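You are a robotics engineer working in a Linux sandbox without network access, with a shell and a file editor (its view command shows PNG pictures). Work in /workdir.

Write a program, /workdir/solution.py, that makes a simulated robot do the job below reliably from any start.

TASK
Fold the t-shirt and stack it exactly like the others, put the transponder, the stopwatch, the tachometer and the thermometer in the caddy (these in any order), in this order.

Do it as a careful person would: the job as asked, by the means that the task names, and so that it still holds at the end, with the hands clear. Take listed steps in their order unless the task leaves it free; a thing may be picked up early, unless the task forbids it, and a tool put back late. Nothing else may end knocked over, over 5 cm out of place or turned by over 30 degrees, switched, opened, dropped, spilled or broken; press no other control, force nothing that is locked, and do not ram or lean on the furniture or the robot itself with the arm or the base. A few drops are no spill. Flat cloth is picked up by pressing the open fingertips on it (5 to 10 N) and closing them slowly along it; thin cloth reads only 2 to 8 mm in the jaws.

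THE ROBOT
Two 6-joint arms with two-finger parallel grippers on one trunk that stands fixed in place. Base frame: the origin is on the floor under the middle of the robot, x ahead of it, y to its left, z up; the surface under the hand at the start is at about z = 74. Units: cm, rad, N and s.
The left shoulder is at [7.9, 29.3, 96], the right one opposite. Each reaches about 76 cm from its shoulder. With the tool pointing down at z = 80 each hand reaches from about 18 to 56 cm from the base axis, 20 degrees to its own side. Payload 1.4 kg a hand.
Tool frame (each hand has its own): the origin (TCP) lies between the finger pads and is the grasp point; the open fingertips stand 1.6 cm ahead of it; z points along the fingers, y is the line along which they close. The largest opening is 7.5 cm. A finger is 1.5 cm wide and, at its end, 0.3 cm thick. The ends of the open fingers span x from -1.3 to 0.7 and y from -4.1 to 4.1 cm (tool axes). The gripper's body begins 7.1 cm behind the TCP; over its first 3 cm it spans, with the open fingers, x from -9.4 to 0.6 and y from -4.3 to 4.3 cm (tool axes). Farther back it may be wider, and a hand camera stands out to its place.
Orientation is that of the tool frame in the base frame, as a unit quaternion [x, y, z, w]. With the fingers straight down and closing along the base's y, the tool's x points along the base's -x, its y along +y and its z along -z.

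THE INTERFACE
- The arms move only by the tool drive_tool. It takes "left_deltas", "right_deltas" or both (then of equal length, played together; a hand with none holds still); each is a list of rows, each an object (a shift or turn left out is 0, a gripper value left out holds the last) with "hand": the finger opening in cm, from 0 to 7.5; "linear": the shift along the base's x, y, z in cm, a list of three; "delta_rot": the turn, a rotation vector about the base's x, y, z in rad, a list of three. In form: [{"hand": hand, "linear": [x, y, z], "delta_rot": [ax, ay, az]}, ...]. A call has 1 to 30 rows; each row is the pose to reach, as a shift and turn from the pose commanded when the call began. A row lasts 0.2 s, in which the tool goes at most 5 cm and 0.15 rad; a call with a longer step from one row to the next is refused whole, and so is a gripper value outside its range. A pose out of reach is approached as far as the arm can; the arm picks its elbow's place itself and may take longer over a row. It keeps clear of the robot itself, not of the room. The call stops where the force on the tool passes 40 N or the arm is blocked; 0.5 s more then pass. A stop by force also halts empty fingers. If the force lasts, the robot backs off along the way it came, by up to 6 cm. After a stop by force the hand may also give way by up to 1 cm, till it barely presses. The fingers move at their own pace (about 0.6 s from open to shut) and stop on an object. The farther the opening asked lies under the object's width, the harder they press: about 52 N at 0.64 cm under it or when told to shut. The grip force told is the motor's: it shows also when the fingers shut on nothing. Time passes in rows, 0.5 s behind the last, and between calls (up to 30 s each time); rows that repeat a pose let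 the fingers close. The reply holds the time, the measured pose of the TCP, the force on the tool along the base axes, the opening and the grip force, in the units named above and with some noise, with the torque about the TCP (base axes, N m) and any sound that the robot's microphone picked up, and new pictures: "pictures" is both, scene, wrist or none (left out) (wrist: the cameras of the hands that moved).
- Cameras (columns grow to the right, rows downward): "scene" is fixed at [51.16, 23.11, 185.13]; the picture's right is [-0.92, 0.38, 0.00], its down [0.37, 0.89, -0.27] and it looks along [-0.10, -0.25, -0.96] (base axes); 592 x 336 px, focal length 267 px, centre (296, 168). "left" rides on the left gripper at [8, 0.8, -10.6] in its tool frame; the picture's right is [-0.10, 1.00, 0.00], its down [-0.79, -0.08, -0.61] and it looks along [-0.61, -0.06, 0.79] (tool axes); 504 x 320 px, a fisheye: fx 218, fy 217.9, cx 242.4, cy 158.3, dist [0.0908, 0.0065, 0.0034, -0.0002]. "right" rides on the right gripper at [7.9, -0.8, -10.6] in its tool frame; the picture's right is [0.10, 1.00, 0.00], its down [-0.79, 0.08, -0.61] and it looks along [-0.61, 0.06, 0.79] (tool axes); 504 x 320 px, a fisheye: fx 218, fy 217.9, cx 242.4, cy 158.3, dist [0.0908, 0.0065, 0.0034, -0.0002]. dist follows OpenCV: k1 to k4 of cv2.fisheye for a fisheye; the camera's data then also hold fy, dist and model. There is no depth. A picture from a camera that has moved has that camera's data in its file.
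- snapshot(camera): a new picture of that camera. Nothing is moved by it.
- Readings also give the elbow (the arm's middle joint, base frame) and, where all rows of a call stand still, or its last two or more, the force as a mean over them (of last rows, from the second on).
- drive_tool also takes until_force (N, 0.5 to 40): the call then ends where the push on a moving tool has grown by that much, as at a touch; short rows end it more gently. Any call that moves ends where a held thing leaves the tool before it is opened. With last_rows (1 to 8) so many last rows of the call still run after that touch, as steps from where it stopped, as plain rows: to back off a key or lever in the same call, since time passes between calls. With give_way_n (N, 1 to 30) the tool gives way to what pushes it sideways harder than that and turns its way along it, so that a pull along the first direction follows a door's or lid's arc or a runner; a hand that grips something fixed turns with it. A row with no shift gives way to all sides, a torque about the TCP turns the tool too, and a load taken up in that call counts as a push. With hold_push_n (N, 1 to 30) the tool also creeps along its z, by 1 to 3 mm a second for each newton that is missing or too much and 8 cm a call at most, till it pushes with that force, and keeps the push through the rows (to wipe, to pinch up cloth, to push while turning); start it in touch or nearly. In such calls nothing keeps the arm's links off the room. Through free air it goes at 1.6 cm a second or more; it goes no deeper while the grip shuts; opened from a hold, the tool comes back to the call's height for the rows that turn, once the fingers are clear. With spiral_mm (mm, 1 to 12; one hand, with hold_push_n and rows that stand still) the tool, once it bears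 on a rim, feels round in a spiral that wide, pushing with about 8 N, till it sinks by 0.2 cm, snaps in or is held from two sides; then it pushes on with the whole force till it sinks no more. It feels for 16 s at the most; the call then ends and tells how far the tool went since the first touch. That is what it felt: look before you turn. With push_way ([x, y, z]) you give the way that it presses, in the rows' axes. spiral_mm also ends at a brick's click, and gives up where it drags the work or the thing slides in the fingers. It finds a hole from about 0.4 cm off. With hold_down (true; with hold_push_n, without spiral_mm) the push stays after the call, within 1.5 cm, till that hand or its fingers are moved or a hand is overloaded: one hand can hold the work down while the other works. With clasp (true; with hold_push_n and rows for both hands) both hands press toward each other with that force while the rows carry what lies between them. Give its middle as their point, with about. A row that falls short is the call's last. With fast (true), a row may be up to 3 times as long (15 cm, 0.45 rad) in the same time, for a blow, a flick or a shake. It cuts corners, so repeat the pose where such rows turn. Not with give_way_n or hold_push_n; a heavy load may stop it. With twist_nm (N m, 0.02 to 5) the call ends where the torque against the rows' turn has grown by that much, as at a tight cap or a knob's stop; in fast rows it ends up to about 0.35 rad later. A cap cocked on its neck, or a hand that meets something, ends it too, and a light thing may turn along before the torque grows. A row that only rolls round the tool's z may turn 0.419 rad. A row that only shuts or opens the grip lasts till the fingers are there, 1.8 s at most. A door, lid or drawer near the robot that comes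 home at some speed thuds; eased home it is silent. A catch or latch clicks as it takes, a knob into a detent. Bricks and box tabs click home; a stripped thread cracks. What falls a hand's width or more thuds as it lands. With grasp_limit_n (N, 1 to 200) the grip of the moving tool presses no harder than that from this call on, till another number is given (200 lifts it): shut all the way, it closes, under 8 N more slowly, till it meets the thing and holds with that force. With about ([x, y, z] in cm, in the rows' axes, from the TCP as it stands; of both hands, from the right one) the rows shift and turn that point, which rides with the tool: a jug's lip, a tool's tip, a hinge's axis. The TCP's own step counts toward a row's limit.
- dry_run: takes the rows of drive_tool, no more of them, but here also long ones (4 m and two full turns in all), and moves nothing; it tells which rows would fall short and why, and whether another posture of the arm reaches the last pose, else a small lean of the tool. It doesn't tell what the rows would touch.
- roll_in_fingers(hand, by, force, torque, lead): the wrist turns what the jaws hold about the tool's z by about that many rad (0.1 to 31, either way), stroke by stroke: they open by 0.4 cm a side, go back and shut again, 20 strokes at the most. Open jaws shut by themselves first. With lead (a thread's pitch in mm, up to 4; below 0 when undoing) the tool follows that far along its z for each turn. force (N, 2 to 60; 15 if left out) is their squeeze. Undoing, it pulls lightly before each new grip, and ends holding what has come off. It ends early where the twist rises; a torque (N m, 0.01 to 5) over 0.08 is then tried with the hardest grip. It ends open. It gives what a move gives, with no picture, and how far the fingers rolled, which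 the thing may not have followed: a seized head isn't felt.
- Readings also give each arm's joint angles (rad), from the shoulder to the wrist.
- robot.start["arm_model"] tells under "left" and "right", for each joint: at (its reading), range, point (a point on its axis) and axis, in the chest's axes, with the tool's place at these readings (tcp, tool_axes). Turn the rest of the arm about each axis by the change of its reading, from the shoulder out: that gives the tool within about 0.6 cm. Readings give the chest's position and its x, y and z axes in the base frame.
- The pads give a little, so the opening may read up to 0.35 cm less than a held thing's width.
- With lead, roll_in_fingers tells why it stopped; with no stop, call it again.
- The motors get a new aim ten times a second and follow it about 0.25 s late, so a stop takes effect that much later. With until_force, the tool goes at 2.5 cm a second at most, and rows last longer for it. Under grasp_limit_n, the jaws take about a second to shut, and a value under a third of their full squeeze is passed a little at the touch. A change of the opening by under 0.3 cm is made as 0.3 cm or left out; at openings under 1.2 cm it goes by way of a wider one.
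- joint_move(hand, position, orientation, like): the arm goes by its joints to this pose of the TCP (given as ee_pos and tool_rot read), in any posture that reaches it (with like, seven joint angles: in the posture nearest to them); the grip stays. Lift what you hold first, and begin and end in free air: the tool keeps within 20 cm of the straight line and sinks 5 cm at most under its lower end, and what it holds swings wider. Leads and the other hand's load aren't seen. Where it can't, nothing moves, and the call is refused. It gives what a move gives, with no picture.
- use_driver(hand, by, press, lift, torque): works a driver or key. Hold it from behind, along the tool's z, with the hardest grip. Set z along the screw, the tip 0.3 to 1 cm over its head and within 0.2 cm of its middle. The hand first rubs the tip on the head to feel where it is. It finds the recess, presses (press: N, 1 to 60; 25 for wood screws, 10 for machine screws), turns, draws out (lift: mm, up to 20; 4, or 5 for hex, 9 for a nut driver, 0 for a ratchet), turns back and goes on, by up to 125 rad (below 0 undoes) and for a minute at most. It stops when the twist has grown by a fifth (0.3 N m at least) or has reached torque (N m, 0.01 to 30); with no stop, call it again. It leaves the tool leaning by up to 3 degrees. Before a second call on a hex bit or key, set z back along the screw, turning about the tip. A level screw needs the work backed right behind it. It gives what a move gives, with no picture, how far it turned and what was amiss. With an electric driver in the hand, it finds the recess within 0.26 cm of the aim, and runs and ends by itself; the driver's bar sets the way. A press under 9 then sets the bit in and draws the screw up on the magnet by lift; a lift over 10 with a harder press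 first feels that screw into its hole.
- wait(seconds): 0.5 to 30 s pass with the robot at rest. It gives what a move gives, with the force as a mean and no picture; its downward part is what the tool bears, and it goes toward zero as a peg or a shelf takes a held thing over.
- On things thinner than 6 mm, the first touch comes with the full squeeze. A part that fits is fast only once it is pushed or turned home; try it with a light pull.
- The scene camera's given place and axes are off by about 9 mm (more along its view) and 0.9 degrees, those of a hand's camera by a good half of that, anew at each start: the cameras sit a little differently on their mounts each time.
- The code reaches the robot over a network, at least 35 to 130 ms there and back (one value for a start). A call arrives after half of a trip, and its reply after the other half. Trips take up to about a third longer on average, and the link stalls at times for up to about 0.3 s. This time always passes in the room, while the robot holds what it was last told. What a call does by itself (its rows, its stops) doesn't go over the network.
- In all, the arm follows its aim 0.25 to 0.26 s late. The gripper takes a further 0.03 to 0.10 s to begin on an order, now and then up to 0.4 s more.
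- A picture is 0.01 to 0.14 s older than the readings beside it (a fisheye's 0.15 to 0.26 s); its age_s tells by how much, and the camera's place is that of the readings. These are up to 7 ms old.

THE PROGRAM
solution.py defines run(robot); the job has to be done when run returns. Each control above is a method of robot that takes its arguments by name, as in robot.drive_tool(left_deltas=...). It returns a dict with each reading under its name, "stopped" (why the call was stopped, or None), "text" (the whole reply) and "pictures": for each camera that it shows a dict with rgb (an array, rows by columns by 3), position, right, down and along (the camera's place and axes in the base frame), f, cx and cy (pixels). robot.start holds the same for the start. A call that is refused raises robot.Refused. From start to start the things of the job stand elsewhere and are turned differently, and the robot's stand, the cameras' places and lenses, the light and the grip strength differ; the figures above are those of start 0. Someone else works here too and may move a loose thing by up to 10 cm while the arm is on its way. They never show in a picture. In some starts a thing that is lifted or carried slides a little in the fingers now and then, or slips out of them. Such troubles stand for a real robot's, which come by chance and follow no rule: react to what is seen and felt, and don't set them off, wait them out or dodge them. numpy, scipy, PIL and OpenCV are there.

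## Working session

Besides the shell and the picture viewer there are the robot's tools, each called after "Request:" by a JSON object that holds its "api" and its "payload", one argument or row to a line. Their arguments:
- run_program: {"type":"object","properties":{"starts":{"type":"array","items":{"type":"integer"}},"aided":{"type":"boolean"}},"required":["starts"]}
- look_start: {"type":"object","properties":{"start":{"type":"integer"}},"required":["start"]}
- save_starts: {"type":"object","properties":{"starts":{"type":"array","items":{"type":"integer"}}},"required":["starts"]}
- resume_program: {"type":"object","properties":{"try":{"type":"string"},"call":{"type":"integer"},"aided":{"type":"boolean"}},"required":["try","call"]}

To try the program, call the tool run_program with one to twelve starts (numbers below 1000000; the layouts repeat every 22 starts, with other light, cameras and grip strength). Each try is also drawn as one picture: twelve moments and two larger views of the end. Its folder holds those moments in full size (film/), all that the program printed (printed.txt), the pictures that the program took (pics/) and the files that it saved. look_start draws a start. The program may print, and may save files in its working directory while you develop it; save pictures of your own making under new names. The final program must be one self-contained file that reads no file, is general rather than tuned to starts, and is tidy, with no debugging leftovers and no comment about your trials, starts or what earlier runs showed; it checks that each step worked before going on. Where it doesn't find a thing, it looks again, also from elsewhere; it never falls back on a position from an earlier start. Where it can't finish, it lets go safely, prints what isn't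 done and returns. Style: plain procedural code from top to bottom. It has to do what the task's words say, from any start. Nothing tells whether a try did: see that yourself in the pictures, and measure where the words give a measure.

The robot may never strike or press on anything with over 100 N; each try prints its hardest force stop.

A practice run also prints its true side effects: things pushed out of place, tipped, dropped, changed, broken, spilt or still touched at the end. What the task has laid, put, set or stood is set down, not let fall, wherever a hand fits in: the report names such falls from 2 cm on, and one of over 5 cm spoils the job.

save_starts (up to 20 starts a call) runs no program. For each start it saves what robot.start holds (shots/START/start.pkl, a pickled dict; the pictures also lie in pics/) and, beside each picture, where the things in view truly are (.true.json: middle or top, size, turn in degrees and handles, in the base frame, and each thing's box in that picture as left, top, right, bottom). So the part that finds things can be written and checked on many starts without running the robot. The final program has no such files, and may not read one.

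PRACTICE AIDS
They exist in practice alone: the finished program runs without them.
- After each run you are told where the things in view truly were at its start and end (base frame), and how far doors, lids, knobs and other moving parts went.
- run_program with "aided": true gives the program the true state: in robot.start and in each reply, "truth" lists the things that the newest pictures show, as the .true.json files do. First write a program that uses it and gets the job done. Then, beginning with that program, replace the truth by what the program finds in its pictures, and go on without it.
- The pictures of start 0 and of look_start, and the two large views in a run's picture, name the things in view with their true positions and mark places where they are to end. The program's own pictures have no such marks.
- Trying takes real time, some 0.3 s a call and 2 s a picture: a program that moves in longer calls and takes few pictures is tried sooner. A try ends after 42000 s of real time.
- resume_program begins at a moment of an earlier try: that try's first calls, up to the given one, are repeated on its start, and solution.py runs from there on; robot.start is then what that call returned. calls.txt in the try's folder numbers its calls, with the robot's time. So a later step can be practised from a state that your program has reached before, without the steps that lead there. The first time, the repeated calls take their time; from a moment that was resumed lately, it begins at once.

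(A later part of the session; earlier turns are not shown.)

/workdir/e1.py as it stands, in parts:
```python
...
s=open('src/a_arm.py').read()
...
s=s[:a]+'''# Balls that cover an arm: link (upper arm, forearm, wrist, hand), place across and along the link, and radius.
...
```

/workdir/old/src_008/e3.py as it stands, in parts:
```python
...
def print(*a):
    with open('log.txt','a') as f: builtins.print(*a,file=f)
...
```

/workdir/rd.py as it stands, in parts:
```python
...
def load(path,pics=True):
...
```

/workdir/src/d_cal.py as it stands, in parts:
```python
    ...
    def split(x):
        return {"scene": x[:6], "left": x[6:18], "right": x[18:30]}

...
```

```bash
cd /workdir; cat src/k_*.py src/dbg.py src/z_run.py; cat sub.py fake.py t8.py si.py summ.py
```

```text
# ---------------------------------------------------------------- the instruments

HALF_SIZE = {"tachometer": (3.2, 1.7), "transponder": (1.7, 1.3), "thermometer": (3.3, 1.4), "stopwatch": (2.6, 2.4)}
SLOTS = {"tachometer": (-3.7, 2.6), "transponder": (-3.7, -4.1), "thermometer": (3.2, 3.1), "stopwatch": (2.8, -3.9)}
CARRY_HEIGHT = 4.8


def locate_instruments(rig, picture):
    """Updates the boxes of the instruments that the picture shows whole, and gives their names."""
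    outlines = {name: find_mark(picture, name) for name in SLOTS}
    outlines = {name: outline for name, outline in outlines.items() if outline is not None}
    for name, outline in outlines.items():
        _, _, angle, length, width, top = box_round(outline, TABLE + 2)
        if name == "stopwatch":
            display = morph(covered(outline), cv2.MORPH_ERODE, 3) & ~colour_mask(plan_view(picture, TABLE + 1), name)
            for patch in patches(display, 20)[:1]:
                angle, width, length = box_round(PLAN[patch], top)[2:5]
        rig["boxes"][name] = (*hull_centre(outline), angle + np.pi / 2 * (width > length), *HALF_SIZE[name], top)
    return set(outlines)


def look_at_instruments(rig):
    """Finds the instruments and the caddy from above, or else with the left hand's camera. Gives the names seen."""
    overview(rig)
    picture = take_picture(rig, "scene")
    rig["boxes"]["caddy"] = caddy = find_caddy(picture) or rig["boxes"]["caddy"]
    seen = locate_instruments(rig, picture)
    for x, y, z in ((caddy[0] - 4, -3, 22), (38, -6, 24), (50, -9, 20), (46, 3, 18), (40, -30, 26)):
        if len(seen) < len(SLOTS):
            drive(rig, *free_way(rig, {"left": pose_at("left", [x, caddy[1] + y, TABLE + z])}, {"left": 7.5}, 2))
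            seen |= locate_instruments(rig, take_picture(rig, "left"))
    note_items(rig, seen)
    return seen


def boxes_beside(rig, name):
    """All that an instrument and the fingers on it have to keep clear of, with the caddy as its four walls."""
    caddy = np.array(rig["boxes"]["caddy"])
    walls = [(*placed(caddy, 7.8 * level(angle)[:2]), caddy[2] + angle, 0.2, 8, CADDY_TOP)
             for angle in np.pi / 2 * np.arange(4)]
    return [box for other, box in rig["boxes"].items() if other not in (name, "caddy")] + walls


def plan_grip(rig, name):
    """The tool's axes for gripping an instrument across its sides and its width there, or None if out of reach."""
    box, others, options = rig["boxes"][name], boxes_beside(rig, name), []
    point = at_height(box, TOUCH_LEVEL)
    for quarter, skew, lean in itertools.product(range(4), 0.18 * np.arange(-3, 4), 0.12 * np.arange(-4, 7)):
        yaw, width = box[2] + quarter * np.pi / 2 + skew, 2 * box[4 - quarter % 2]
        pose = tip_pose(point, tool_axes(yaw, lean))
        q, margin = joints_for("left", *pose)
        if margin > 0.1:
            fingers = point + np.outer([-1, 1], pose[1][:, 1]) * (width / 2 + 1.3)
            options.append((5 * skew ** 2 + 2 * (lean - 0.05) ** 2 - 2 * min(lean, 0) + 0.03 * q[5] ** 2
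                            + 0.1 * width + 2 * max(width - 4.8, 0)
                            + 2 * (np.maximum(1.5 - box_gaps(others, fingers), 0) ** 2).sum()
                            + (np.maximum(0.3 - room_gaps(others, arm_balls("left", pose)), 0) ** 2).sum(),
                            pose[1], width))
    return min(options, key=lambda option: option[0])[1:] if options else None


def left_at(rig, point, axes, height=0.0, force=0.0):
    return {"left": aimed(rig, "left", within_reach("left", *tip_pose(point + height * UP, axes)), force)}


def touch_down(rig, point, axes):
    """Lowers the left fingertips lightly onto the point from just above it. False if they meet something else."""
    point = point + np.clip(point - true_tip(rig, "left"), -1, 1) * [0.6, 0.6, 0]
    return (drive(rig, stage(left_at(rig, point, axes, 0.2), step=0.9), stage(left_at(rig, point, axes, 0, 2), hold=1))
            and true_tip(rig, "left")[2] < point[2] + 1.1)


def open_and_rise(rig, axes, gap):
    point = true_tip(rig, "left")
    drive(rig, stage(hands={"left": min(gap, 7.5)}, hold=1), stage(left_at(rig, point, axes, 4), step=1.5),
          stage(left_at(rig, point + max(30 - point[0], 0) * level(0), axes, 14)), grasp_limit_n=200)


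def take_instrument(rig, name):
    """The left hand looks closely at an instrument, grips it and lifts it. Gives the tool's axes, or None."""
    for _ in range(3):
        point, plan = at_height(rig["boxes"][name], TOUCH_LEVEL), plan_grip(rig, name)
        if plan is None:
            return None
        drive(rig, *free_way(rig, left_at(rig, point, plan[0], 9), {"left": 7.5}, 2))
        if name not in locate_instruments(rig, take_picture(rig, "left")):
            return None
        if np.linalg.norm(point[:2] - rig["boxes"][name][:2]) < 2.5:
            break
    point, (axes, width) = at_height(rig["boxes"][name], TOUCH_LEVEL), plan_grip(rig, name) or plan
    gap = min(width + 2.4, 7.5)
    note_items(rig, [name], "GRIP", axes[:, 2].round(2).tolist(), round(wrapped(yaw_of(axes) - rig["boxes"][name][2]), 2))
    if (drive(rig, stage(left_at(rig, point, axes, 4), {"left": gap}, step=2.5, hold=1))
            and touch_down(rig, point, axes) and drive(rig, stage(hands={"left": 0}, hold=1), grasp_limit_n=30)
            and 1.2 < opening(rig, "left") < width + 0.9
            and drive(rig, stage(left_at(rig, point, axes, CARRY_HEIGHT), step=1.7))):
        return axes
    open_and_rise(rig, axes, gap)
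    return None


def set_down(rig, axes, point, yaw):
    """Carries the instrument low to this point, sets it down and lets go; beside the point if something is there."""
    axes = turn((yaw - yaw_of(axes)) * UP) @ axes
    inward = unit(at_height(rig["boxes"]["caddy"], point[2]) - point)
    for shift in (0, 1, -0.8):
        if opening(rig, "left") < 1 or (
                drive(rig, stage(left_at(rig, at_height(point + shift * inward, TOUCH_LEVEL), axes, CARRY_HEIGHT),
                                 step=2.5, hold=1)) and touch_down(rig, point + shift * inward, axes)):
            break
    note("SET", point, true_tip(rig, "left"))
    open_and_rise(rig, axes, opening(rig, "left") + 1.4)


def free_spot(rig, name):
    """The place for an instrument, within easy reach and out of the shirt's way, with most room round it."""
    others, room = boxes_beside(rig, name), rim(CORNERS * (np.array(HALF_SIZE[name]) + [0.5, 2]))[0]
    frames = [np.array([x, y, bearing("left", (x, y))]) for x in np.arange(rig["boxes"]["caddy"][0] + 12, 63)
              for y in rig["middle"] + np.arange(31, 56)]
    gaps = [min(box_gaps(others, np.insert(placed(frame, room), 2, TABLE, axis=1)).min(),
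                box_gaps([rig["boxes"]["beyond the things"]], [at_height(frame, TABLE)])[0] - 5.5) for frame in frames]
    return max(zip(frames, gaps), key=lambda spot: min(spot[1], 2.5)
               - 0.15 * max(np.linalg.norm(spot[0][:2] - ARM_BASE["left"][:2]) - 50, 0)
               - 0.02 * np.linalg.norm(spot[0][:2] - rig["boxes"][name][:2]))


def make_room(rig):
    """Moves aside the instruments that lie where the shirt will be spread."""
    for _ in range(5):
        seen = look_at_instruments(rig)
        edges = {name: placed(np.array(rig["boxes"][name]), CORNERS * HALF_SIZE[name])[:, 1].min() for name in seen}
        names = [name for name in seen if edges[name] < rig["middle"] + 26.5 and free_spot(rig, name)[1] > 0.5]
        if not names:
            return
        name = min(names, key=edges.get)
        axes = take_instrument(rig, name)
        if axes is not None:
            spot = free_spot(rig, name)[0]
            set_down(rig, axes, at_height(spot, TOUCH_LEVEL), spot[2])


def in_caddy(rig, name):
    corners = placed(np.array(rig["boxes"][name]), 0.7 * CORNERS * HALF_SIZE[name])
    return np.abs(seen_from(np.array(rig["boxes"]["caddy"]), corners)).max() < CADDY_HALF[0]


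def fill_caddy(rig):
    """Puts the instruments in the caddy; one that is gripped at a slant is first set down nearer and gripped anew."""
    tries = dict.fromkeys(SLOTS, 0)
    while True:
        seen = look_at_instruments(rig)
        outside = [name for name in SLOTS if name not in seen or not in_caddy(rig, name)]
        names = [name for name in outside if name in seen and tries[name] < 6]
        if not names:
            break
        name = min(names, key=lambda name: 100 * tries[name] + rig["boxes"][name][0])
        tries[name] += 1
        axes, caddy = take_instrument(rig, name), np.array(rig["boxes"]["caddy"])
        if axes is not None and not -0.38 < axes[2, 0] < 0.05:
            spot = free_spot(rig, name)[0]
            set_down(rig, axes, at_height(spot, TOUCH_LEVEL), spot[2])
        elif axes is not None:
            set_down(rig, axes, at_height(placed(caddy, SLOTS[name]), TOUCH_LEVEL + 0.4), caddy[2] + np.pi / 2)
    if outside:
        raise GivenUp("not in the caddy: " + ", ".join(outside))

import builtins, pickle, time, types, traceback, zlib
np.set_printoptions(precision=1, suppress=True, linewidth=170, legacy='1.25')
DBG = dict(t0=time.time(), n=0, truth=None)
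def note(*a):
    with open('log.txt', 'a') as f: builtins.print(*a, file=f)
def spy(robot):
    DBG['start'] = robot.start; variant(layout_id(robot) if robot.start.get('truth') else 0)
    def wrap(name):
        def call(**k):
            r = getattr(robot, name)(**k); DBG['calls'] = DBG.get('calls', 0) + 1
            if name == 'dry_run':
                if 'every row' not in r['text']: note('DRY', r['text'][:150])
                return r
            DBG['n'] += 1
            who = '/'.join(f.name for f in traceback.extract_stack()[:-1] if f.filename == spy.__code__.co_filename and f.name not in ('run', 'drive', 'main', 'fold_shirt', 'raw_picture', 'take_picture', '<dictcomp>', '<listcomp>'))
            extra = [l[:170] for l in r['text'].split('\n') if not l.startswith(('left_', 'right_', 'chest', 't:', 'stops so')) and 'joints allow' not in l]
            line = f"#{DBG['n']} t={r.get('t')} real={time.time()-DBG['t0']:.0f} {who}"
            for s in SIDES:
                if s + '_deltas' in k:
                    line += f" {s[0].upper()}{np.array(r[s+'_ee_pos'])} F{np.array(r[s+'_ft_force']).round().astype(int)} g{r[s+'_finger_gap']}/{r[s+'_finger_force']:.0f}"
            note(line, ' !! ' + str(extra) if extra and name != 'snapshot' else '')
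            for x in r.get('truth') or []:
                if 'own_corners' in x and x['name'].startswith('orange') and r['pictures']: DBG['truth'] = x
            save(dict(r, who=who, n=DBG['n'], args=k, call=DBG['calls'], **({'rig': {a: b for a, b in DBG['rig'].items() if a not in ('robot', 'reply')}} if name == 'snapshot' and 'middle' in DBG['rig'] else {}))); DBG['last'] = r
            if r.get('t'): DBG['t'] = r['t']
            if name == 'snapshot' and k['camera'] == 'scene' and time.time() - DBG['t0'] > REAL_LIMIT - 1500 * ('spread' in who) and 'stack' not in who and 'final' not in who: raise GivenUp('time')
            return r
        return call
    def save(r):
        r = dict(r, pictures={c: dict(p, rgb=cv2.imencode('.png', p['rgb'], [cv2.IMWRITE_PNG_COMPRESSION, 1])[1]) for c, p in r['pictures'].items()})
        with open('log.pkl', 'ab') as f: pickle.dump(r, f)
    save(dict(robot.start, who='start', n=0, args={}))
    return types.SimpleNamespace(start=robot.start, Refused=robot.Refused, **{n: wrap(n) for n in ('drive_tool', 'snapshot', 'wait', 'dry_run', 'joint_move')})

LAYOUTS={0: {'transponder': [40.1, 29.0], 'stopwatch': [51.9, 40.1], 'tachometer': [40.3, 39.9], 'thermometer': [63.9, 26.0]}, 1: {'transponder': [51.3, 25.2], 'stopwatch': [44.9, 30.3], 'tachometer': [53.6, 36.7], 'thermometer': [60.6, 24.1]}, 2: {'transponder': [43.2, 30.4], 'stopwatch': [44.0, 40.7], 'tachometer': [52.8, 39.0], 'thermometer': [61.3, 30.1]}, 3: {'transponder': [44.0, 33.5], 'stopwatch': [55.4, 50.1], 'tachometer': [51.2, 43.2], 'thermometer': [59.4, 32.2]}, 4: {'transponder': [64.3, 21.9], 'stopwatch': [55.1, 39.6], 'tachometer': [42.2, 31.2], 'thermometer': [48.8, 25.7]}, 5: {'transponder': [46.2, 33.2], 'stopwatch': [59.9, 41.8], 'tachometer': [47.4, 55.3], 'thermometer':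 [57.7, 32.3]}, 6: {'transponder': [43.4, 28.9], 'stopwatch': [53.9, 34.3], 'tachometer': [62.2, 32.8], 'thermometer': [51.7, 26.2]}, 7: {'transponder': [41.6, 33.4], 'stopwatch': [50.6, 48.0], 'tachometer': [49.7, 37.9], 'thermometer': [53.9, 29.7]}, 8: {'transponder': [53.3, 21.9], 'stopwatch': [47.3, 41.0], 'tachometer': [47.1, 32.0], 'thermometer': [62.6, 22.6]}, 9: {'transponder': [47.8, 36.0], 'stopwatch': [43.4, 45.5], 'tachometer': [43.8, 53.5], 'thermometer': [61.8, 34.0]}, 10: {'transponder': [43.1, 40.7], 'stopwatch': [44.0, 50.7], 'tachometer': [66.4, 47.5], 'thermometer': [52.1, 35.9]}, 11: {'transponder': [51.3, 21.9], 'stopwatch': [69.4, 28.3], 'tachometer': [43.7, 43.1], 'thermometer': [59.5, 22.5]}, 12: {'transponder': [45.9, 30.0], 'stopwatch': [44.7, 37.9], 'tachometer': [66.9, 32.7], 'thermometer': [53.4, 23.9]}, 13: {'transponder': [41.9, 23.9], 'stopwatch': [52.1, 37.2], 'tachometer': [65.7, 27.5], 'thermometer': [48.0, 23.3]}, 14: {'transponder': [56.2, 19.4], 'stopwatch': [47.8, 42.8], 'tachometer': [51.5, 33.6], 'thermometer': [61.8, 23.6]}, 15: {'transponder': [42.2, 29.0], 'stopwatch': [47.4, 44.8], 'tachometer': [57.9, 39.3], 'thermometer': [49.7, 28.8]}, 16: {'transponder': [44.6, 36.3], 'stopwatch': [62.5, 38.0], 'tachometer': [42.8, 50.6], 'thermometer': [52.1, 33.4]}, 17: {'transponder': [47.2, 23.6], 'stopwatch': [52.3, 41.1], 'tachometer': [55.1, 31.9], 'thermometer': [56.5, 19.5]}, 18: {'transponder': [45.7, 36.2], 'stopwatch': [46.4, 50.7], 'tachometer': [63.7, 41.1], 'thermometer': [62.3, 32.1]}, 19: {'transponder': [47.6, 34.7], 'stopwatch': [43.3, 43.0], 'tachometer': [55.9, 48.2], 'thermometer': [58.5, 35.2]}, 20: {'transponder': [44.9, 24.9], 'stopwatch': [68.3, 37.4], 'tachometer': [44.5, 34.4], 'thermometer': [53.0, 24.9]}, 21: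 {'transponder': [48.0, 25.8], 'stopwatch': [56.1, 42.5], 'tachometer': [50.1, 33.9], 'thermometer': [68.3, 23.1]}}
def layout_id(robot):
    T={x['name']:x for x in robot.start['truth']}
    return min(LAYOUTS,key=lambda i:np.mean([np.linalg.norm(np.subtract(T[n]['centre'][:2],p)) for n,p in LAYOUTS[i].items() if n in T]))
def brief():
    t=DBG['truth']
    return t and ' '.join(f"{n}{np.array(p)}" for n,p in zip('ABCDN',t['own_corners']+[t['neck']]))+f" top {t['top_z']} open {t['lies_open']}"

def note_survey(rig):
    T={x['name']:x for x in (DBG['start'].get('truth') or [])[::-1]}
    for n,b in rig['boxes'].items():
        t=T.get({'pile':'folded club t-shirt'}.get(n,n))
        if n!='plate': note('BOX',n,np.array(b),t and ('err',np.array(b[:2])-t['centre'][:2],round((np.degrees(b[2])-t['yaw']+45)%90-45,1)))
def note_match(frame,agreement,mask,white,face_up):
    note('MATCH',frame.round(2).tolist(),'agree',round(agreement.mean(),2),'area',area_of(mask),'white',area_of(white),face_up)
def peek(rig):
    for c in ('scene','left','right'): raw_picture(rig,c)
def final_look(rig):
    raw_picture(rig,'scene'); p=rig['boxes']['pile']; note('END',DBG['truth'],[x for x in DBG['last'].get('truth') or [] if x['name'].startswith('folded')])
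    drive(rig,stage({'right':pose_at('right',[p[0]-5,p[1],101],0,-0.15)},{'right':7.5},hold=1)); raw_picture(rig,'right')
def note_rig(rig): DBG['rig']=rig
def note_items(rig,names,*a):
    T={x['name']:x for x in DBG['last'].get('truth') or []}
    note('ITEMS',*a,*[f"{n[:3]}{np.array(rig['boxes'][n][:2])}"+(f"e{np.array(rig['boxes'][n][:2])-T[n]['centre'][:2]}a{(np.degrees(rig['boxes'][n][2])-T[n]['yaw']+90*(n=='transponder'))%180-90:.0f}t{T[n]['tilt']}" if n in T else '') for n in sorted(names)+['caddy']*(not a)])

def run(robot):
    robot = spy(robot)
    rig = {"robot": robot, "reply": robot.start, "boxes": {"plate": ROBOT_PLATE}, "shut on cloth": set(),
           "fixes": {"scene": np.zeros(6), "left": np.zeros(12), "right": np.zeros(12)}}
    rig["aim"] = {s: measured(rig, s) for s in SIDES}
    note_rig(rig)
    try:
        survey(rig)
        make_room(rig)
        if MODE != "items":
            fold_shirt(rig)
        fill_caddy(rig)
    except GivenUp as reason:
        print("Not done:", reason)
def sub(f,a,b):
    f='/workdir/src/'+f; s=open(f).read(); assert s.count(a)==1,(f,s.count(a),a); open(f,'w').write(s.replace(a,b))
def fn(f,name,new):
    import re
    f='/workdir/src/'+f; s=open(f).read(); m=re.search(r'^def '+name+r'\(.*?(?=^\S|\Z)',s,re.S|re.M); assert m,name
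    open(f,'w').write(s[:m.start()]+(new.strip('\n')+'\n\n\n' if new else '')+s[m.end():])
# kinematic stand-in for the robot: checks step limits, reach and clearances of a program's rows
import pickle,json,numpy as np,traceback
from scipy.spatial.transform import Rotation
class Refused(Exception): pass
class Fake:
    Refused=Refused
    def __init__(s,ns,start=0):
        s.ns=ns; s.start=pickle.load(open(f'/workdir/shots/{start}/start.pkl','rb'))
        s.start['truth']=json.load(open(f'/workdir/shots/{start}/pics/000_scene.true.json'))['things']; s.r=dict(s.start); s.rig=None; s.rows=[]
    def drive_tool(s,**k):
        ns=s.ns; r=dict(s.r,text='',pictures={},stopped=None); tr={}
        who='/'.join(f.name for f in traceback.extract_stack()[:-1] if f.filename=='sol' and f.name not in('drive','fold_shirt','spread_shirt'))
        worst=(0,)
        for side in ('left','right'):
            p=np.array(r[side+'_ee_pos']); R=Rotation.from_quat(r[side+'_tool_rot']); a=(p,R); tr[side]=[(p,R.as_matrix())]
            for row in k.get(side+'_deltas',[]):
                b=(p+row['linear'],Rotation.from_rotvec(row['delta_rot'])*R); f=3 if k.get('fast') else 1
                assert np.linalg.norm(b[0]-a[0])<=5*f and (b[1]*a[1].inv()).magnitude()<=.15*f,'step '+who
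                m=ns['joints_for'](side,b[0],b[1].as_matrix())
                if m[1]<worst[0]: worst=(round(m[1],2),side,b[0],m[0].round(2).tolist())
                a=b; tr[side].append((b[0],b[1].as_matrix()))
                if 'hand' in row: r[side+'_finger_gap']=max(row['hand'],0.3)
            r[side+'_ee_pos']=a[0].tolist(); r[side+'_tool_rot']=a[1].as_quat().tolist()
        if worst[0]<0: print('   REACH',*worst,who)
        n=max(len(v) for v in tr.values()); r['t']=round(r['t']+0.2*n+0.4,1)
        B=[{x:ns['arm_balls'](x,v[min(i,len(v)-1)]) for x,v in tr.items()} for i in range(n)]
        g=min(ns['arm_gaps'](b).min() for b in B)
        if g<2.3: print('   GAP',round(g,1),who,[round(ns['arm_gaps'](b).min()) for b in B])
        if s.rig:
            g=min((ns['room_gaps']([bx],b[x]).min(),nm,x) for b in B for x in b if x+'_deltas' in k for nm,bx in s.rig['boxes'].items())
            if g[0]<-1: print('   ROOM',round(g[0],1),*g[1:],who)
        s.rows.append((who,tr)); s.r=r; return r
    def snapshot(s,camera): return dict(s.r,pictures={camera:s.start['pictures'][camera]})
    def dry_run(s,**k): return dict(text='every row is in reach')
    def wait(s,seconds): return s.r
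def true_rig(ns,st):
    from replay import new_rig
    f=Fake(ns,st); rig=new_rig(ns,f); f.rig=rig; T={}
    for k in (st,st+22,st-22):
        try:
            for c in ('scene','left','right'):
                for x in json.load(open(f'/workdir/shots/{k}/pics/000_{c}.true.json'))['things']: T.setdefault(x['name'],x)
        except FileNotFoundError: pass
    for n,x in T.items():
        if 'foot_top_z' in x:
            n={'folded club t-shirt':'pile'}.get(n,'basket' if 'basket' in n else n)
            rig['boxes'][n]=(*x['centre'][:2],np.radians(x['yaw']+90),x['size'][1]/2,x['size'][0]/2,x['foot_top_z'][1])
    B=rig['boxes']; outermost=max(b[1]+max(b[3:5]) for n,b in B.items() if n!='plate')
    B['beyond the things']=(50,max(outermost+2,B['caddy'][1]+17)+20,0,60,20,200)
    rig['middle']=(B['pile'][1]+10.3+B['caddy'][1]-8)/2
    return f,rig
import sys,time; sys.path.insert(0,'/workdir')
from fake import *
from replay import program
ns=program(); globals().update({k:v for k,v in ns.items() if not k.startswith('__')})
ns['take_picture']=lambda r,c:None; ns['find_caddy']=lambda p:None; ns['locate_instruments']=lambda r,p:set(SLOTS)
def ni(rig,n,*a):
    if a: S['n']=n[0]; print(' ',n[0][:3],f"l{np.degrees(np.arccos(-a[1][2])):.0f}s{(np.degrees(a[2])+90)%180-90:.0f}",end='')
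ns['note_items']=ni; ns['opening']=lambda r,s:2.7; S={}
def sd(rig,ax,p,yaw):
    set_down(rig,ax,p,yaw); rig['boxes'][S['n']]=(*p[:2],yaw,*rig['boxes'][S['n']][3:])
    if p[2]<74.5: print('->',p[:2].round(),end='')
ns['set_down']=sd
for st in range(22):
    f,rig=true_rig(ns,st); f.rig=dict(boxes={k:rig['boxes'][k] for k in('plate','beyond the things')})
    for n in SLOTS: b=rig['boxes'][n]; rig['boxes'][n]=(*b[:2],b[2]+np.pi/2*(n=='transponder'),*HALF_SIZE[n],76)
    print(st,end=''); t=time.time(); make_room(rig); print(' |',end=''); fill_caddy(rig); print(' sim',f.r['t'],round(time.time()-t))
import sys,re
run=sys.argv[1]
for s in sys.argv[2:]:
    out=[]
    for l in open(f'runs/{run}_start{s}/log.txt'):
        l=re.sub(r' +',' ',l.strip()).replace('[ ','[')
        if l.startswith('#'):
            n=l.split()[0]; who=l.split()[3].split('/')[-2:]; last=l
            if '!!' in l: out.append(f"{n}!{who[-1]}:"+re.sub(r"; the commanded.*|\(the readings.*|out of reach, approached as far as the arm can|the force on the tool passed its|\(left hand\)|[\[\]']","",l.split('!!')[1])[:110])
            elif who==['take_instrument','touch_down']: out.append(n+'z'+re.search(r'L\[\S+ \S+ ([\d.]+)',l).group(1))
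        elif l.startswith('ITEMS GRIP'): out.append('\n   '+l[11:])
        elif l.startswith('SET'): out.append('SET')
        elif l.startswith('DRY'): out.append('DRY')
    print(s,':',' '.join(out),last.split()[1:3])
import sys,re
# compact flow of a run's log
run=sys.argv[1]
for s in sys.argv[2:]:
    out=[]
    for l in open(f'runs/{run}_start{s}/log.txt'):
        l=l.strip()
        if l.startswith('#'):
            n=l.split()[0]; who=l.split()[3]
            if '!!' in l: out.append(f"{n}!{who.split('/')[-2:]}:"+re.sub(r"; the commanded.*|\(the readings.*|out of reach, approached as far as the arm can|\(1 is at the shoulder\)|[\[\]']","",l.split('!!')[1]))
            last=n; t=l.split()[1:3]
        elif l.startswith('LOOK'): out.append(f"| {last} o{l.split()[-1]}")
        elif l.startswith('MATCH'): w=l.split(); out.append(f"ag{w[5]} A{float(w[7]):.0f}{'U' if w[-1]=='True' else ''}")
        elif l.startswith('LENGTH'): out.append('L'+l.split()[1])
        elif l.startswith('SIDE'): out.append('SIDE')
        elif l.startswith('FLAT'): w=re.findall(r'[\d.]+',l); out.append('flat'+','.join(f'{float(x):.0f}' for x in w))
        elif l.startswith(('FOLD','STACK')): out.append(l.split()[0])
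    print(s,':',' '.join(out),t)
```

```bash
cd /workdir; ls runs/015_start0 runs/015_start0/pics | head -30; cat rd.py; cat z7.py; grep -n "SET\|ITEMS" runs/015_start0/log.txt | cut -c1-260 | head -40
```

```text
runs/015_start0:
calls.txt
film
film.png
log.pkl
log.txt
pics
printed.txt
solution.py

runs/015_start0/pics:
000_left.json
000_left.png
000_right.json
000_right.png
000_scene.json
000_scene.png
003_scene.json
003_scene.png
006_left.json
006_left.png
007_right.json
007_right.png
011_left.json
011_left.png
012_right.json
012_right.png
015_left.json
015_left.png
016_right.json
import pickle,cv2,numpy as np
def load(path,pics=True):
    out=[]
    with open(path+'/log.pkl','rb') as f:
        while True:
            try: r=pickle.load(f)
            except EOFError: break
            if pics:
                for p in r['pictures'].values(): p['rgb']=cv2.imdecode(p['rgb'],cv2.IMREAD_UNCHANGED)
            out.append(r)
    return out
def shirt(r):
    for x in r.get('truth') or []:
        if 'own_corners' in x and x['name'].startswith('orange'): return x
from view6 import *
def wrist(L,n,side='left'):
    last=[r for r in L[:n] if r.get('t')][-1]; rig=[r for r in L if 'rig' in r][0]['rig']; tool=measured(dict(reply=last),side)
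    return corrected(dict(L[n]['pictures'][side],side=side,tool=tool,joints=joints_for(side,*tool)[0]),rig['fixes'][side]),rig
if __name__=='__main__':
  ims=[]
  for st,n,cy in ((21,66,31.7),(5,42,41.7),(11,46,31.7),(10,57,46.7),(3,0,41.7)):
    L=load(f'runs/015_start{st}'); n=n or [r['n'] for r in L if 'left' in r['pictures']][-1]; p,rig=wrist(L,n)
    im,to=canvas(rig,p,6,z=74,mid=cy+12,x0=25,x1=85,w=15)
    for d in (15,17,19,21): 
        for x in range(26,85,6): cv2.circle(im,to((x,cy+d)),1,(0,0,255),-1)
    ims.append(im)
  L=load('runs/015_start5'); p,rig=wrist(L,42); tool=true_tool(p,rig['fixes']['left'])
  for px in ((96,220),(379,222),(140,264),(342,262),(174,128),(284,120)):
    d=rays(p,np.array(px)*504/470)@tool[1]; c=(p['position']-tool[0])@tool[1]; print(px,c+d*(0.6-c[0])/d[0])
  # the left hand as the right camera sees it
  for st,n in ((0,19),(1,19)):
    L=load(f'runs/010_start{st}'); n=[r['n'] for r in L if 'take_far' in r['who'] and r['pictures'] and 'scene' not in r['pictures']][0]
  L=load('runs/015_start21'); im=L[0]['pictures']['scene']; c=project(im,np.array(L[0]['left_ee_pos'])+[0,0,8]).astype(int)
  a=cv2.resize(np.pad(im['rgb'],((60,60),(60,60),(0,0)))[c[1]:c[1]+120,c[0]:c[0]+120,::-1],(360,360),interpolation=cv2.INTER_CUBIC)
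  b=cv2.resize(L[0]['pictures']['right']['rgb'][...,::-1],(567,360))
  cv2.imwrite('v/s.png',np.hstack(ims+[np.clip(a*1.8,0,255).astype(np.uint8),b]))
  for st in (5,9,11,21):
    for r in load(f'runs/015_start{st}',False):
        if r.get('stopped') and 'withdraw' not in r['who'] or r.get('t') and r['left_ft_force'][1]<-9.5:
            pose=measured(dict(reply=r),'left'); B=arm_balls('left',pose); y=B[:,1]+RADII-{5:41.7,9:41.7}.get(st,31.7); g=r['left_finger_gap']/2
            H=np.array([(x,s*w,z) for x,w,z in((-9.4,4.3,-7.1),(-9.4,4.3,-10.1),(0.6,g+2.3,-4)) for s in(-1,1)]); h=(pose[0]+H@pose[1].T)[:,1]-{5:41.7,9:41.7}.get(st,31.7)
            print(st,r['n'],y.argmax(),round(y.max(),1),h.reshape(3,2).max(1),round(r['left_ft_force'][1]),str(r['stopped'])[-35:-15])
26:ITEMS sto[51.9 40.3]e[0.  0.2]a-13t0 tac[40.6 41.2]e[0.3 1.3]a5t0 the[63.6 26.4]e[-0.3  0.4]a-0t0 tra[40.1 29.2]e[-0.   0.2]a1t0 cad[28.3 37. ]e[0.1 0.3]a-0t0
29:ITEMS GRIP [0.33, -0.32, -0.89] -2.96 the[64.1 26. ]e[0.2 0. ]a-0t0
36:SET [60.3 34.4 74.3] [60.  34.3 74.2]
44:ITEMS sto[51.4 40.3]e[-0.5  0.2]a-2t0 tac[40.3 40. ]e[0.  0.1]a-1t0 the[59.5 34.2]e[-0.7 -0.1]a0t0 tra[40. 29.]e[-0.1  0. ]a-1t0 cad[28.3 37. ]e[0.1 0.3]a-0t0
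47:ITEMS GRIP [0.0, 0.0, -1.0] -1.57 tra[40.2 29.1]e[0.1 0.1]a-2t0
54:SET [59.3 42.4 74.3] [59.1 42.4 74.6]
62:ITEMS sto[51.4 40.3]e[-0.5  0.2]a5t0 tac[40.3 40. ]e[0.  0.1]a-0t0 the[59.6 34.2]e[-0.6 -0.1]a-1t0 tra[58.  42.2]e[-0.7  0. ]a84t0 cad[28.3 37. ]e[0.1 0.3]a-0t0
65:ITEMS sto[52.  40.3]e[0.1 0.2]a5t0 tac[40.6 41.2]e[0.3 1.3]a-1t0 the[59.7 34.4]e[-0.5  0.1]a0t0 tra[58.7 42.2]e[-0.  0.]a-0t0 cad[28.3 37. ]e[0.1 0.3]a-0t0
68:ITEMS GRIP [0.0, 0.0, -1.0] 0.0 tac[40.5 40.2]e[0.2 0.3]a-0t0
75:SET [24.6 39.6 74.7] [24.6 39.7 74.7]
79:ITEMS sto[51.9 40.2]e[0.  0.1]a-5t0 tac[24.3 39.5]e[0.  0.1]a-1t0 the[59.6 34.3]e[-0.6  0. ]a1t0 tra[58.7 42.2]e[-0.  0.]a-1t0 cad[28.3 37. ]e[0.1 0.3]a0t0
82:ITEMS GRIP [0.0, 0.0, -1.0] 0.0 sto[52.2 40.4]e[0.3 0.3]a-2t0
89:SET [31.1 33.1 74.7] [30.7 33.1 74.5]
93:ITEMS sto[30.6 33.1]e[0.2 0.2]a-3t0 tac[24.3 39.4]e[0. 0.]a-1t0 the[59.7 34.4]e[-0.5  0.1]a-3t0 tra[58.7 42.2]e[-0.  0.]a-0t0 cad[28.3 37. ]e[0.1 0.3]a0t0
96:ITEMS GRIP [0.23, 0.06, -0.97] -1.57 tra[59.  42.4]e[0.3 0.2]a-0t0
103:SET [24.6 32.9 74.7] [24.3 32.8 74.7]
107:ITEMS sto[30.5 33.1]e[0.1 0.2]a-3t0 tac[24.4 39.3]e[ 0.1 -0.1]a-3t0 the[59.7 34.4]e[-0.5  0.1]a-3t0 tra[24.1 32.6]e[-0.  0.]a2t0 cad[28.3 37. ]e[0.1 0.3]a0t0
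110:ITEMS GRIP [0.24, 0.02, -0.97] 0.0 the[59.3 34.3]e[-0.9  0. ]a-0t0
117:SET [31.4 40.1 74.7] [32.  40.4 75.6]
121:ITEMS sto[30.6 33.1]e[0.2 0.2]a-3t0 tac[24.4 39.4]e[0.1 0. ]a2t0 the[31.5 41.4]e[-0.1 -0.2]a3t28 tra[24.2 32.8]e[0.1 0.2]a2t0 cad[28.2 37. ]e[0.  0.3]a0t0
```

```bash
cd /workdir; cat > z11.py <<'E'
import sys,re,numpy as np
from rd import load
np.set_printoptions(precision=1,suppress=True)
run=sys.argv[1]
import glob
for d in sorted(glob.glob(f'runs/{run}_start*'),key=lambda s:int(s.split('start')[1])):
    L=load(d,False); out=[]
    for l in open(d+'/log.txt'):
        if l.startswith('#'): n=int(l.split()[0][1:])
        if l.startswith('ITEMS GRIP'): nm=re.search(r'(sto|tac|the|tra)\[',l).group(1)
        if l.startswith('SET'):
            v=np.array(re.findall(r'-?[\d.]+',l),float)
            if v[2]<74.5: continue
            for r in L[n+1:]:
                t=[x for x in r.get('truth') or [] if x['name'].startswith(nm)]
                if t and r['pictures']: out.append(f"{nm}{np.array(t[0]['centre'][:2])-v[:2]}t{t[0]['tilt']}z{v[5]-v[2]:.1f}"); break
    print(d[9:],*out)
E
python3 z11.py 015; python3 - <<'E'
import sys; sys.path.insert(0,'/workdir')
from rd import load
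L=load('/workdir/runs/015_start0',False)
r=[r for r in L if 'left' in r['pictures']][2]; print(r.keys()); print(r['text']); print({k:v for k,v in r['pictures']['left'].items() if k!='rgb'})
E
```

```text
start0 tac[-0.3 -0.2]t0z0.0 sto[-0.7 -0.2]t0z-0.2 tra[-0.5 -0.3]t0z0.0 the[0.2 1.5]t28z0.9
start3 tra[0.6 0.4]t0z0.0 the[ 0.5 -0.6]t0z-0.2 tac[ 0.7 -0.2]t0z0.0 sto[ 0.1 -1.3]t0z-0.1
start4 tac[-0.3  0.1]t0z1.2 the[ 0.4 -0.1]t0z0.0 sto[-0.1  0.2]t0z0.1
start5 the[-0.9  0.7]t0z0.7 tra[-0.5  0.7]t0z-0.1 sto[-0.2  0.9]t0z-0.1
start7 tra[ 0.5 -0.5]t0z0.0 tac[ 0.8 -0.5]t0z-0.1 the[ 0.3 -1.9]t0z0.0 sto[ 0.3 -1. ]t0z-0.1
start9 tra[ 0.2 -0.1]t0z-0.1 the[ 1.4 -1.3]t0z1.0 sto[ 3.3 -0.8]t90z3.6 tac[ 0.4 -0.9]t0z0.0
start10 sto[ 0.6 -0.4]t0z-0.2 tra[ 0.6 -2.2]t0z0.0 the[ 0.7 -1.4]t0z-0.1
start11 tra[-0.2  0.1]t0z0.2 the[-0.3  0.3]t0z0.1
start12 sto[-0.3  0.1]t0z-0.1 tra[-0.3  0.4]t0z-0.1 the[0.  0.7]t0z0.7
start14 tra[-0.6  0.3]t0z0.1 sto[-0.4  0.1]t0z-0.1 tac[-0.3  0.1]t0z0.0 the[-0.3  0.5]t0z0.0
start20 tra[-0.2  0.6]t0z-0.1 the[0.1 1.4]t35z0.8 tac[-0.2  1.1]t0z0.7
start21 tra[-0.6  0.2]t0z0.0 tac[-0.2  0.7]t0z0.5
dict_keys(['stopped', 'text', 'taken', 'truth', 'pictures', 'who', 'n', 'args', 'call'])
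taken
{'position': array([43.62, 26.52, 97.71]), 'right': array([0.0962, 0.9953, 0.0024]), 'down': array([ 0.7838, -0.0773,  0.6163]), 'along': array([ 0.6136, -0.0574, -0.7875]), 'f': 218.0, 'cx': 242.4, 'cy': 158.3, 'fy': 217.9, 'dist': array([ 0.0908,  0.0065,  0.0034, -0.0002]), 'model': 'fisheye', 'age_s': 0.225}
```

```bash
cd /workdir; grep -n "GRIP" runs/015_start9/log.txt | cut -c1-120; awk 'NR>=85 && NR<=125' runs/015_start9/log.txt | cut -c1-230 | sed 's/real=[0-9]* //; s/fill_caddy\///'
```

```text
29:ITEMS GRIP [0.42, 0.19, -0.89] 0.0 the[64.  34.6]e[2.2 0.6]a-0t0
46:ITEMS GRIP [-0.32, 0.46, -0.83] 0.0 tac[43.2 54.3]e[-0.6  0.8]a-0t0
60:ITEMS GRIP [0.0, 0.0, -1.0] -3.14 sto[43.1 45.6]e[-0.3  0.1]a9t0
70:ITEMS GRIP [0.11, 0.04, -0.99] -1.57 tra[47.9 36. ]e[0.1 0. ]a-2t0
84:ITEMS GRIP [0.12, 0.02, -0.99] 0.0 the[54.4 39. ]e[1.6 0.4]a-0t0
107:ITEMS GRIP [0.07, 0.56, -0.83] -1.57 sto[38.2 54.6]e[-0.7  0.3]a-0t0
121:ITEMS GRIP [0.22, 0.09, -0.97] 0.0 tac[54.1 49.3]e[1.3 0.9]a-1t0
137:ITEMS GRIP [-0.12, 0.2, -0.97] 0.0 sto[41.2 50.5]e[-0.3  0.3]a-1t0
157:ITEMS GRIP [0.11, 0.05, -0.99] 0.0 tac[53.6 49.1]e[0.4 0.7]a0t0
#62 t=113.3 take_instrument L[54.4 38.6 79.3] F[-4 -1  0] g5.18/0 
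#63 t=115.4 take_instrument/touch_down L[54.7 38.7 75.7] F[-2 -1  2] g5.18/0 
#64 t=117.4 take_instrument L[54.7 38.8 75.7] F[0 0 1] g2.72/30 
#65 t=119.4 take_instrument L[54.6 38.8 80.2] F[2 1 0] g2.72/31 
#66 t=122.3 set_down L[31.8 45.  80.5] F[ 3  1 -1] g2.72/30 
#67 t=124.4 set_down/touch_down L[31.8 45.1 78.9] F[-3 -2 24] g2.72/31 
#68 t=125.7 set_down L[31.2 44.5 80.6] F[ 1  2 -1] g2.72/31 
#69 t=127.8 set_down/touch_down L[30.9 44.4 78.9] F[-3 -2 25] g2.72/31 
#70 t=129.3 set_down L[32.  45.3 80.5] F[-4 -4  0] g2.72/30 
#71 t=131.4 set_down/touch_down L[32.4 46.1 77.2] F[0 1 8] g2.72/30 
SET [31.5 44.8 74.7] [32.5 45.9 75.7]
#72 t=134.2 set_down/open_and_rise L[32.5 46.  90.8] F[-2 -1 -2] g4.12/0 
#73 t=137.8 look_at_instruments/overview/withdraw L[ 21.1  14.2 102.9] F[-2  2 -2] g0.0/28 R[ 21.  -13.9 102.9] F[ 1  1 -1] g0.0/38 
#74 t=None look_at_instruments 
ITEMS sto[38.9 54. ]e[ 0.  -0.3]a7t0 tac[52.9 48. ]e[ 0.1 -0.4]a1t0 the[33.  43.8]e[0.1 0.3]a1t0 tra[18.3 38.3]e[-0.1  0.1]a2t0 cad[26.2 42.4]e[ 4.5 -0. ]a-0t0
#75 t=140.7 take_instrument L[19.2 39.  84.5] F[-3 -1  0] g7.44/0 
#76 t=None take_instrument 
#77 t=143.0 look_at_instruments/overview/withdraw L[ 21.1  14.1 102.9] F[-2  1 -2] g0.0/40 R[ 21.  -13.9 102.9] F[0 0 0] g0.0/38 
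#78 t=None look_at_instruments 
ITEMS sto[39. 54.]e[ 0.1 -0.3]a7t0 tac[52.9 48. ]e[ 0.1 -0.4]a0t0 the[33.  43.8]e[0.1 0.3]a1t0 tra[18.3 38.3]e[-0.1  0.1]a2t0 cad[26.1 42.3]e[ 4.4 -0.1]a-0t0
#79 t=146.6 take_instrument L[39.9 53.7 85.2] F[-3 -2  0] g7.5/0 
#80 t=None take_instrument 
ITEMS GRIP [0.07, 0.56, -0.83] -1.57 sto[38.2 54.6]e[-0.7  0.3]a-0t0
#81 t=150.7 take_instrument L[38.3 53.5 79.8] F[3 1 0] g7.5/0 
#82 t=152.7 take_instrument/touch_down L[38.1 53.7 76.1] F[-1 -1  7] g7.48/0 
#83 t=154.8 take_instrument L[38.2 53.7 76.1] F[ 1 -1  4] g5.1/31 
#84 t=156.3 take_instrument L[38.  53.6 80.4] F[-1 -1 -2] g5.1/32 
#85 t=158.7 set_down L[40.3 50.1 80.2] F[-2 -1 -1] g5.1/31 
#86 t=161.1 set_down/touch_down L[40.5 50.1 76. ] F[-1 -1  4] g5.1/31 
SET [41.1 50.4 74.3] [41.  50.4 74.4]
#87 t=163.8 set_down/open_and_rise L[40.3 50.  89.5] F[ 0  0 -2] g6.5/0 
#88 t=166.3 look_at_instruments/overview/withdraw L[ 20.8  14.2 102.8] F[-1  2 -3] g0.0/38 R[ 21.  -13.9 102.9] F[1 1 1] g0.0/37 
#89 t=None look_at_instruments 
ITEMS sto[41.6 50. ]e[ 0.1 -0.2]a2t0 tac[52.9 48. ]e[ 0.1 -0.4]a1t0 the[33.  43.8]e[0.1 0.3]a1t0 tra[18.3 38.3]e[-0.1  0.1]a2t0 cad[26.1 42.4]e[ 4.4 -0. ]a-0t0
#90 t=170.0 take_instrument L[53.6 47.7 85.1] F[-6 -2 -1] g7.48/0 
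#91 t=None take_instrument 
ITEMS GRIP [0.22, 0.09, -0.97] 0.0 tac[54.1 49.3]e[1.3 0.9]a-1t0
#92 t=171.8 take_instrument L[54.5 48.9 79.9] F[5 2 0] g5.78/0 
#93 t=173.9 take_instrument/touch_down L[54.  48.9 75.8] F[-7 -3  2] g5.76/0 
#94 t=176.1 take_instrument L[54.  48.9 75.8] F[-2 -1  2] g3.34/30 
#95 t=178.2 take_instrument L[54.2 49.  80.2] F[2 0 1] g1.16/0  !! ['stopped in row 4 (left hand): the held thing left the tool; the commanded pose is now the measured one']
```

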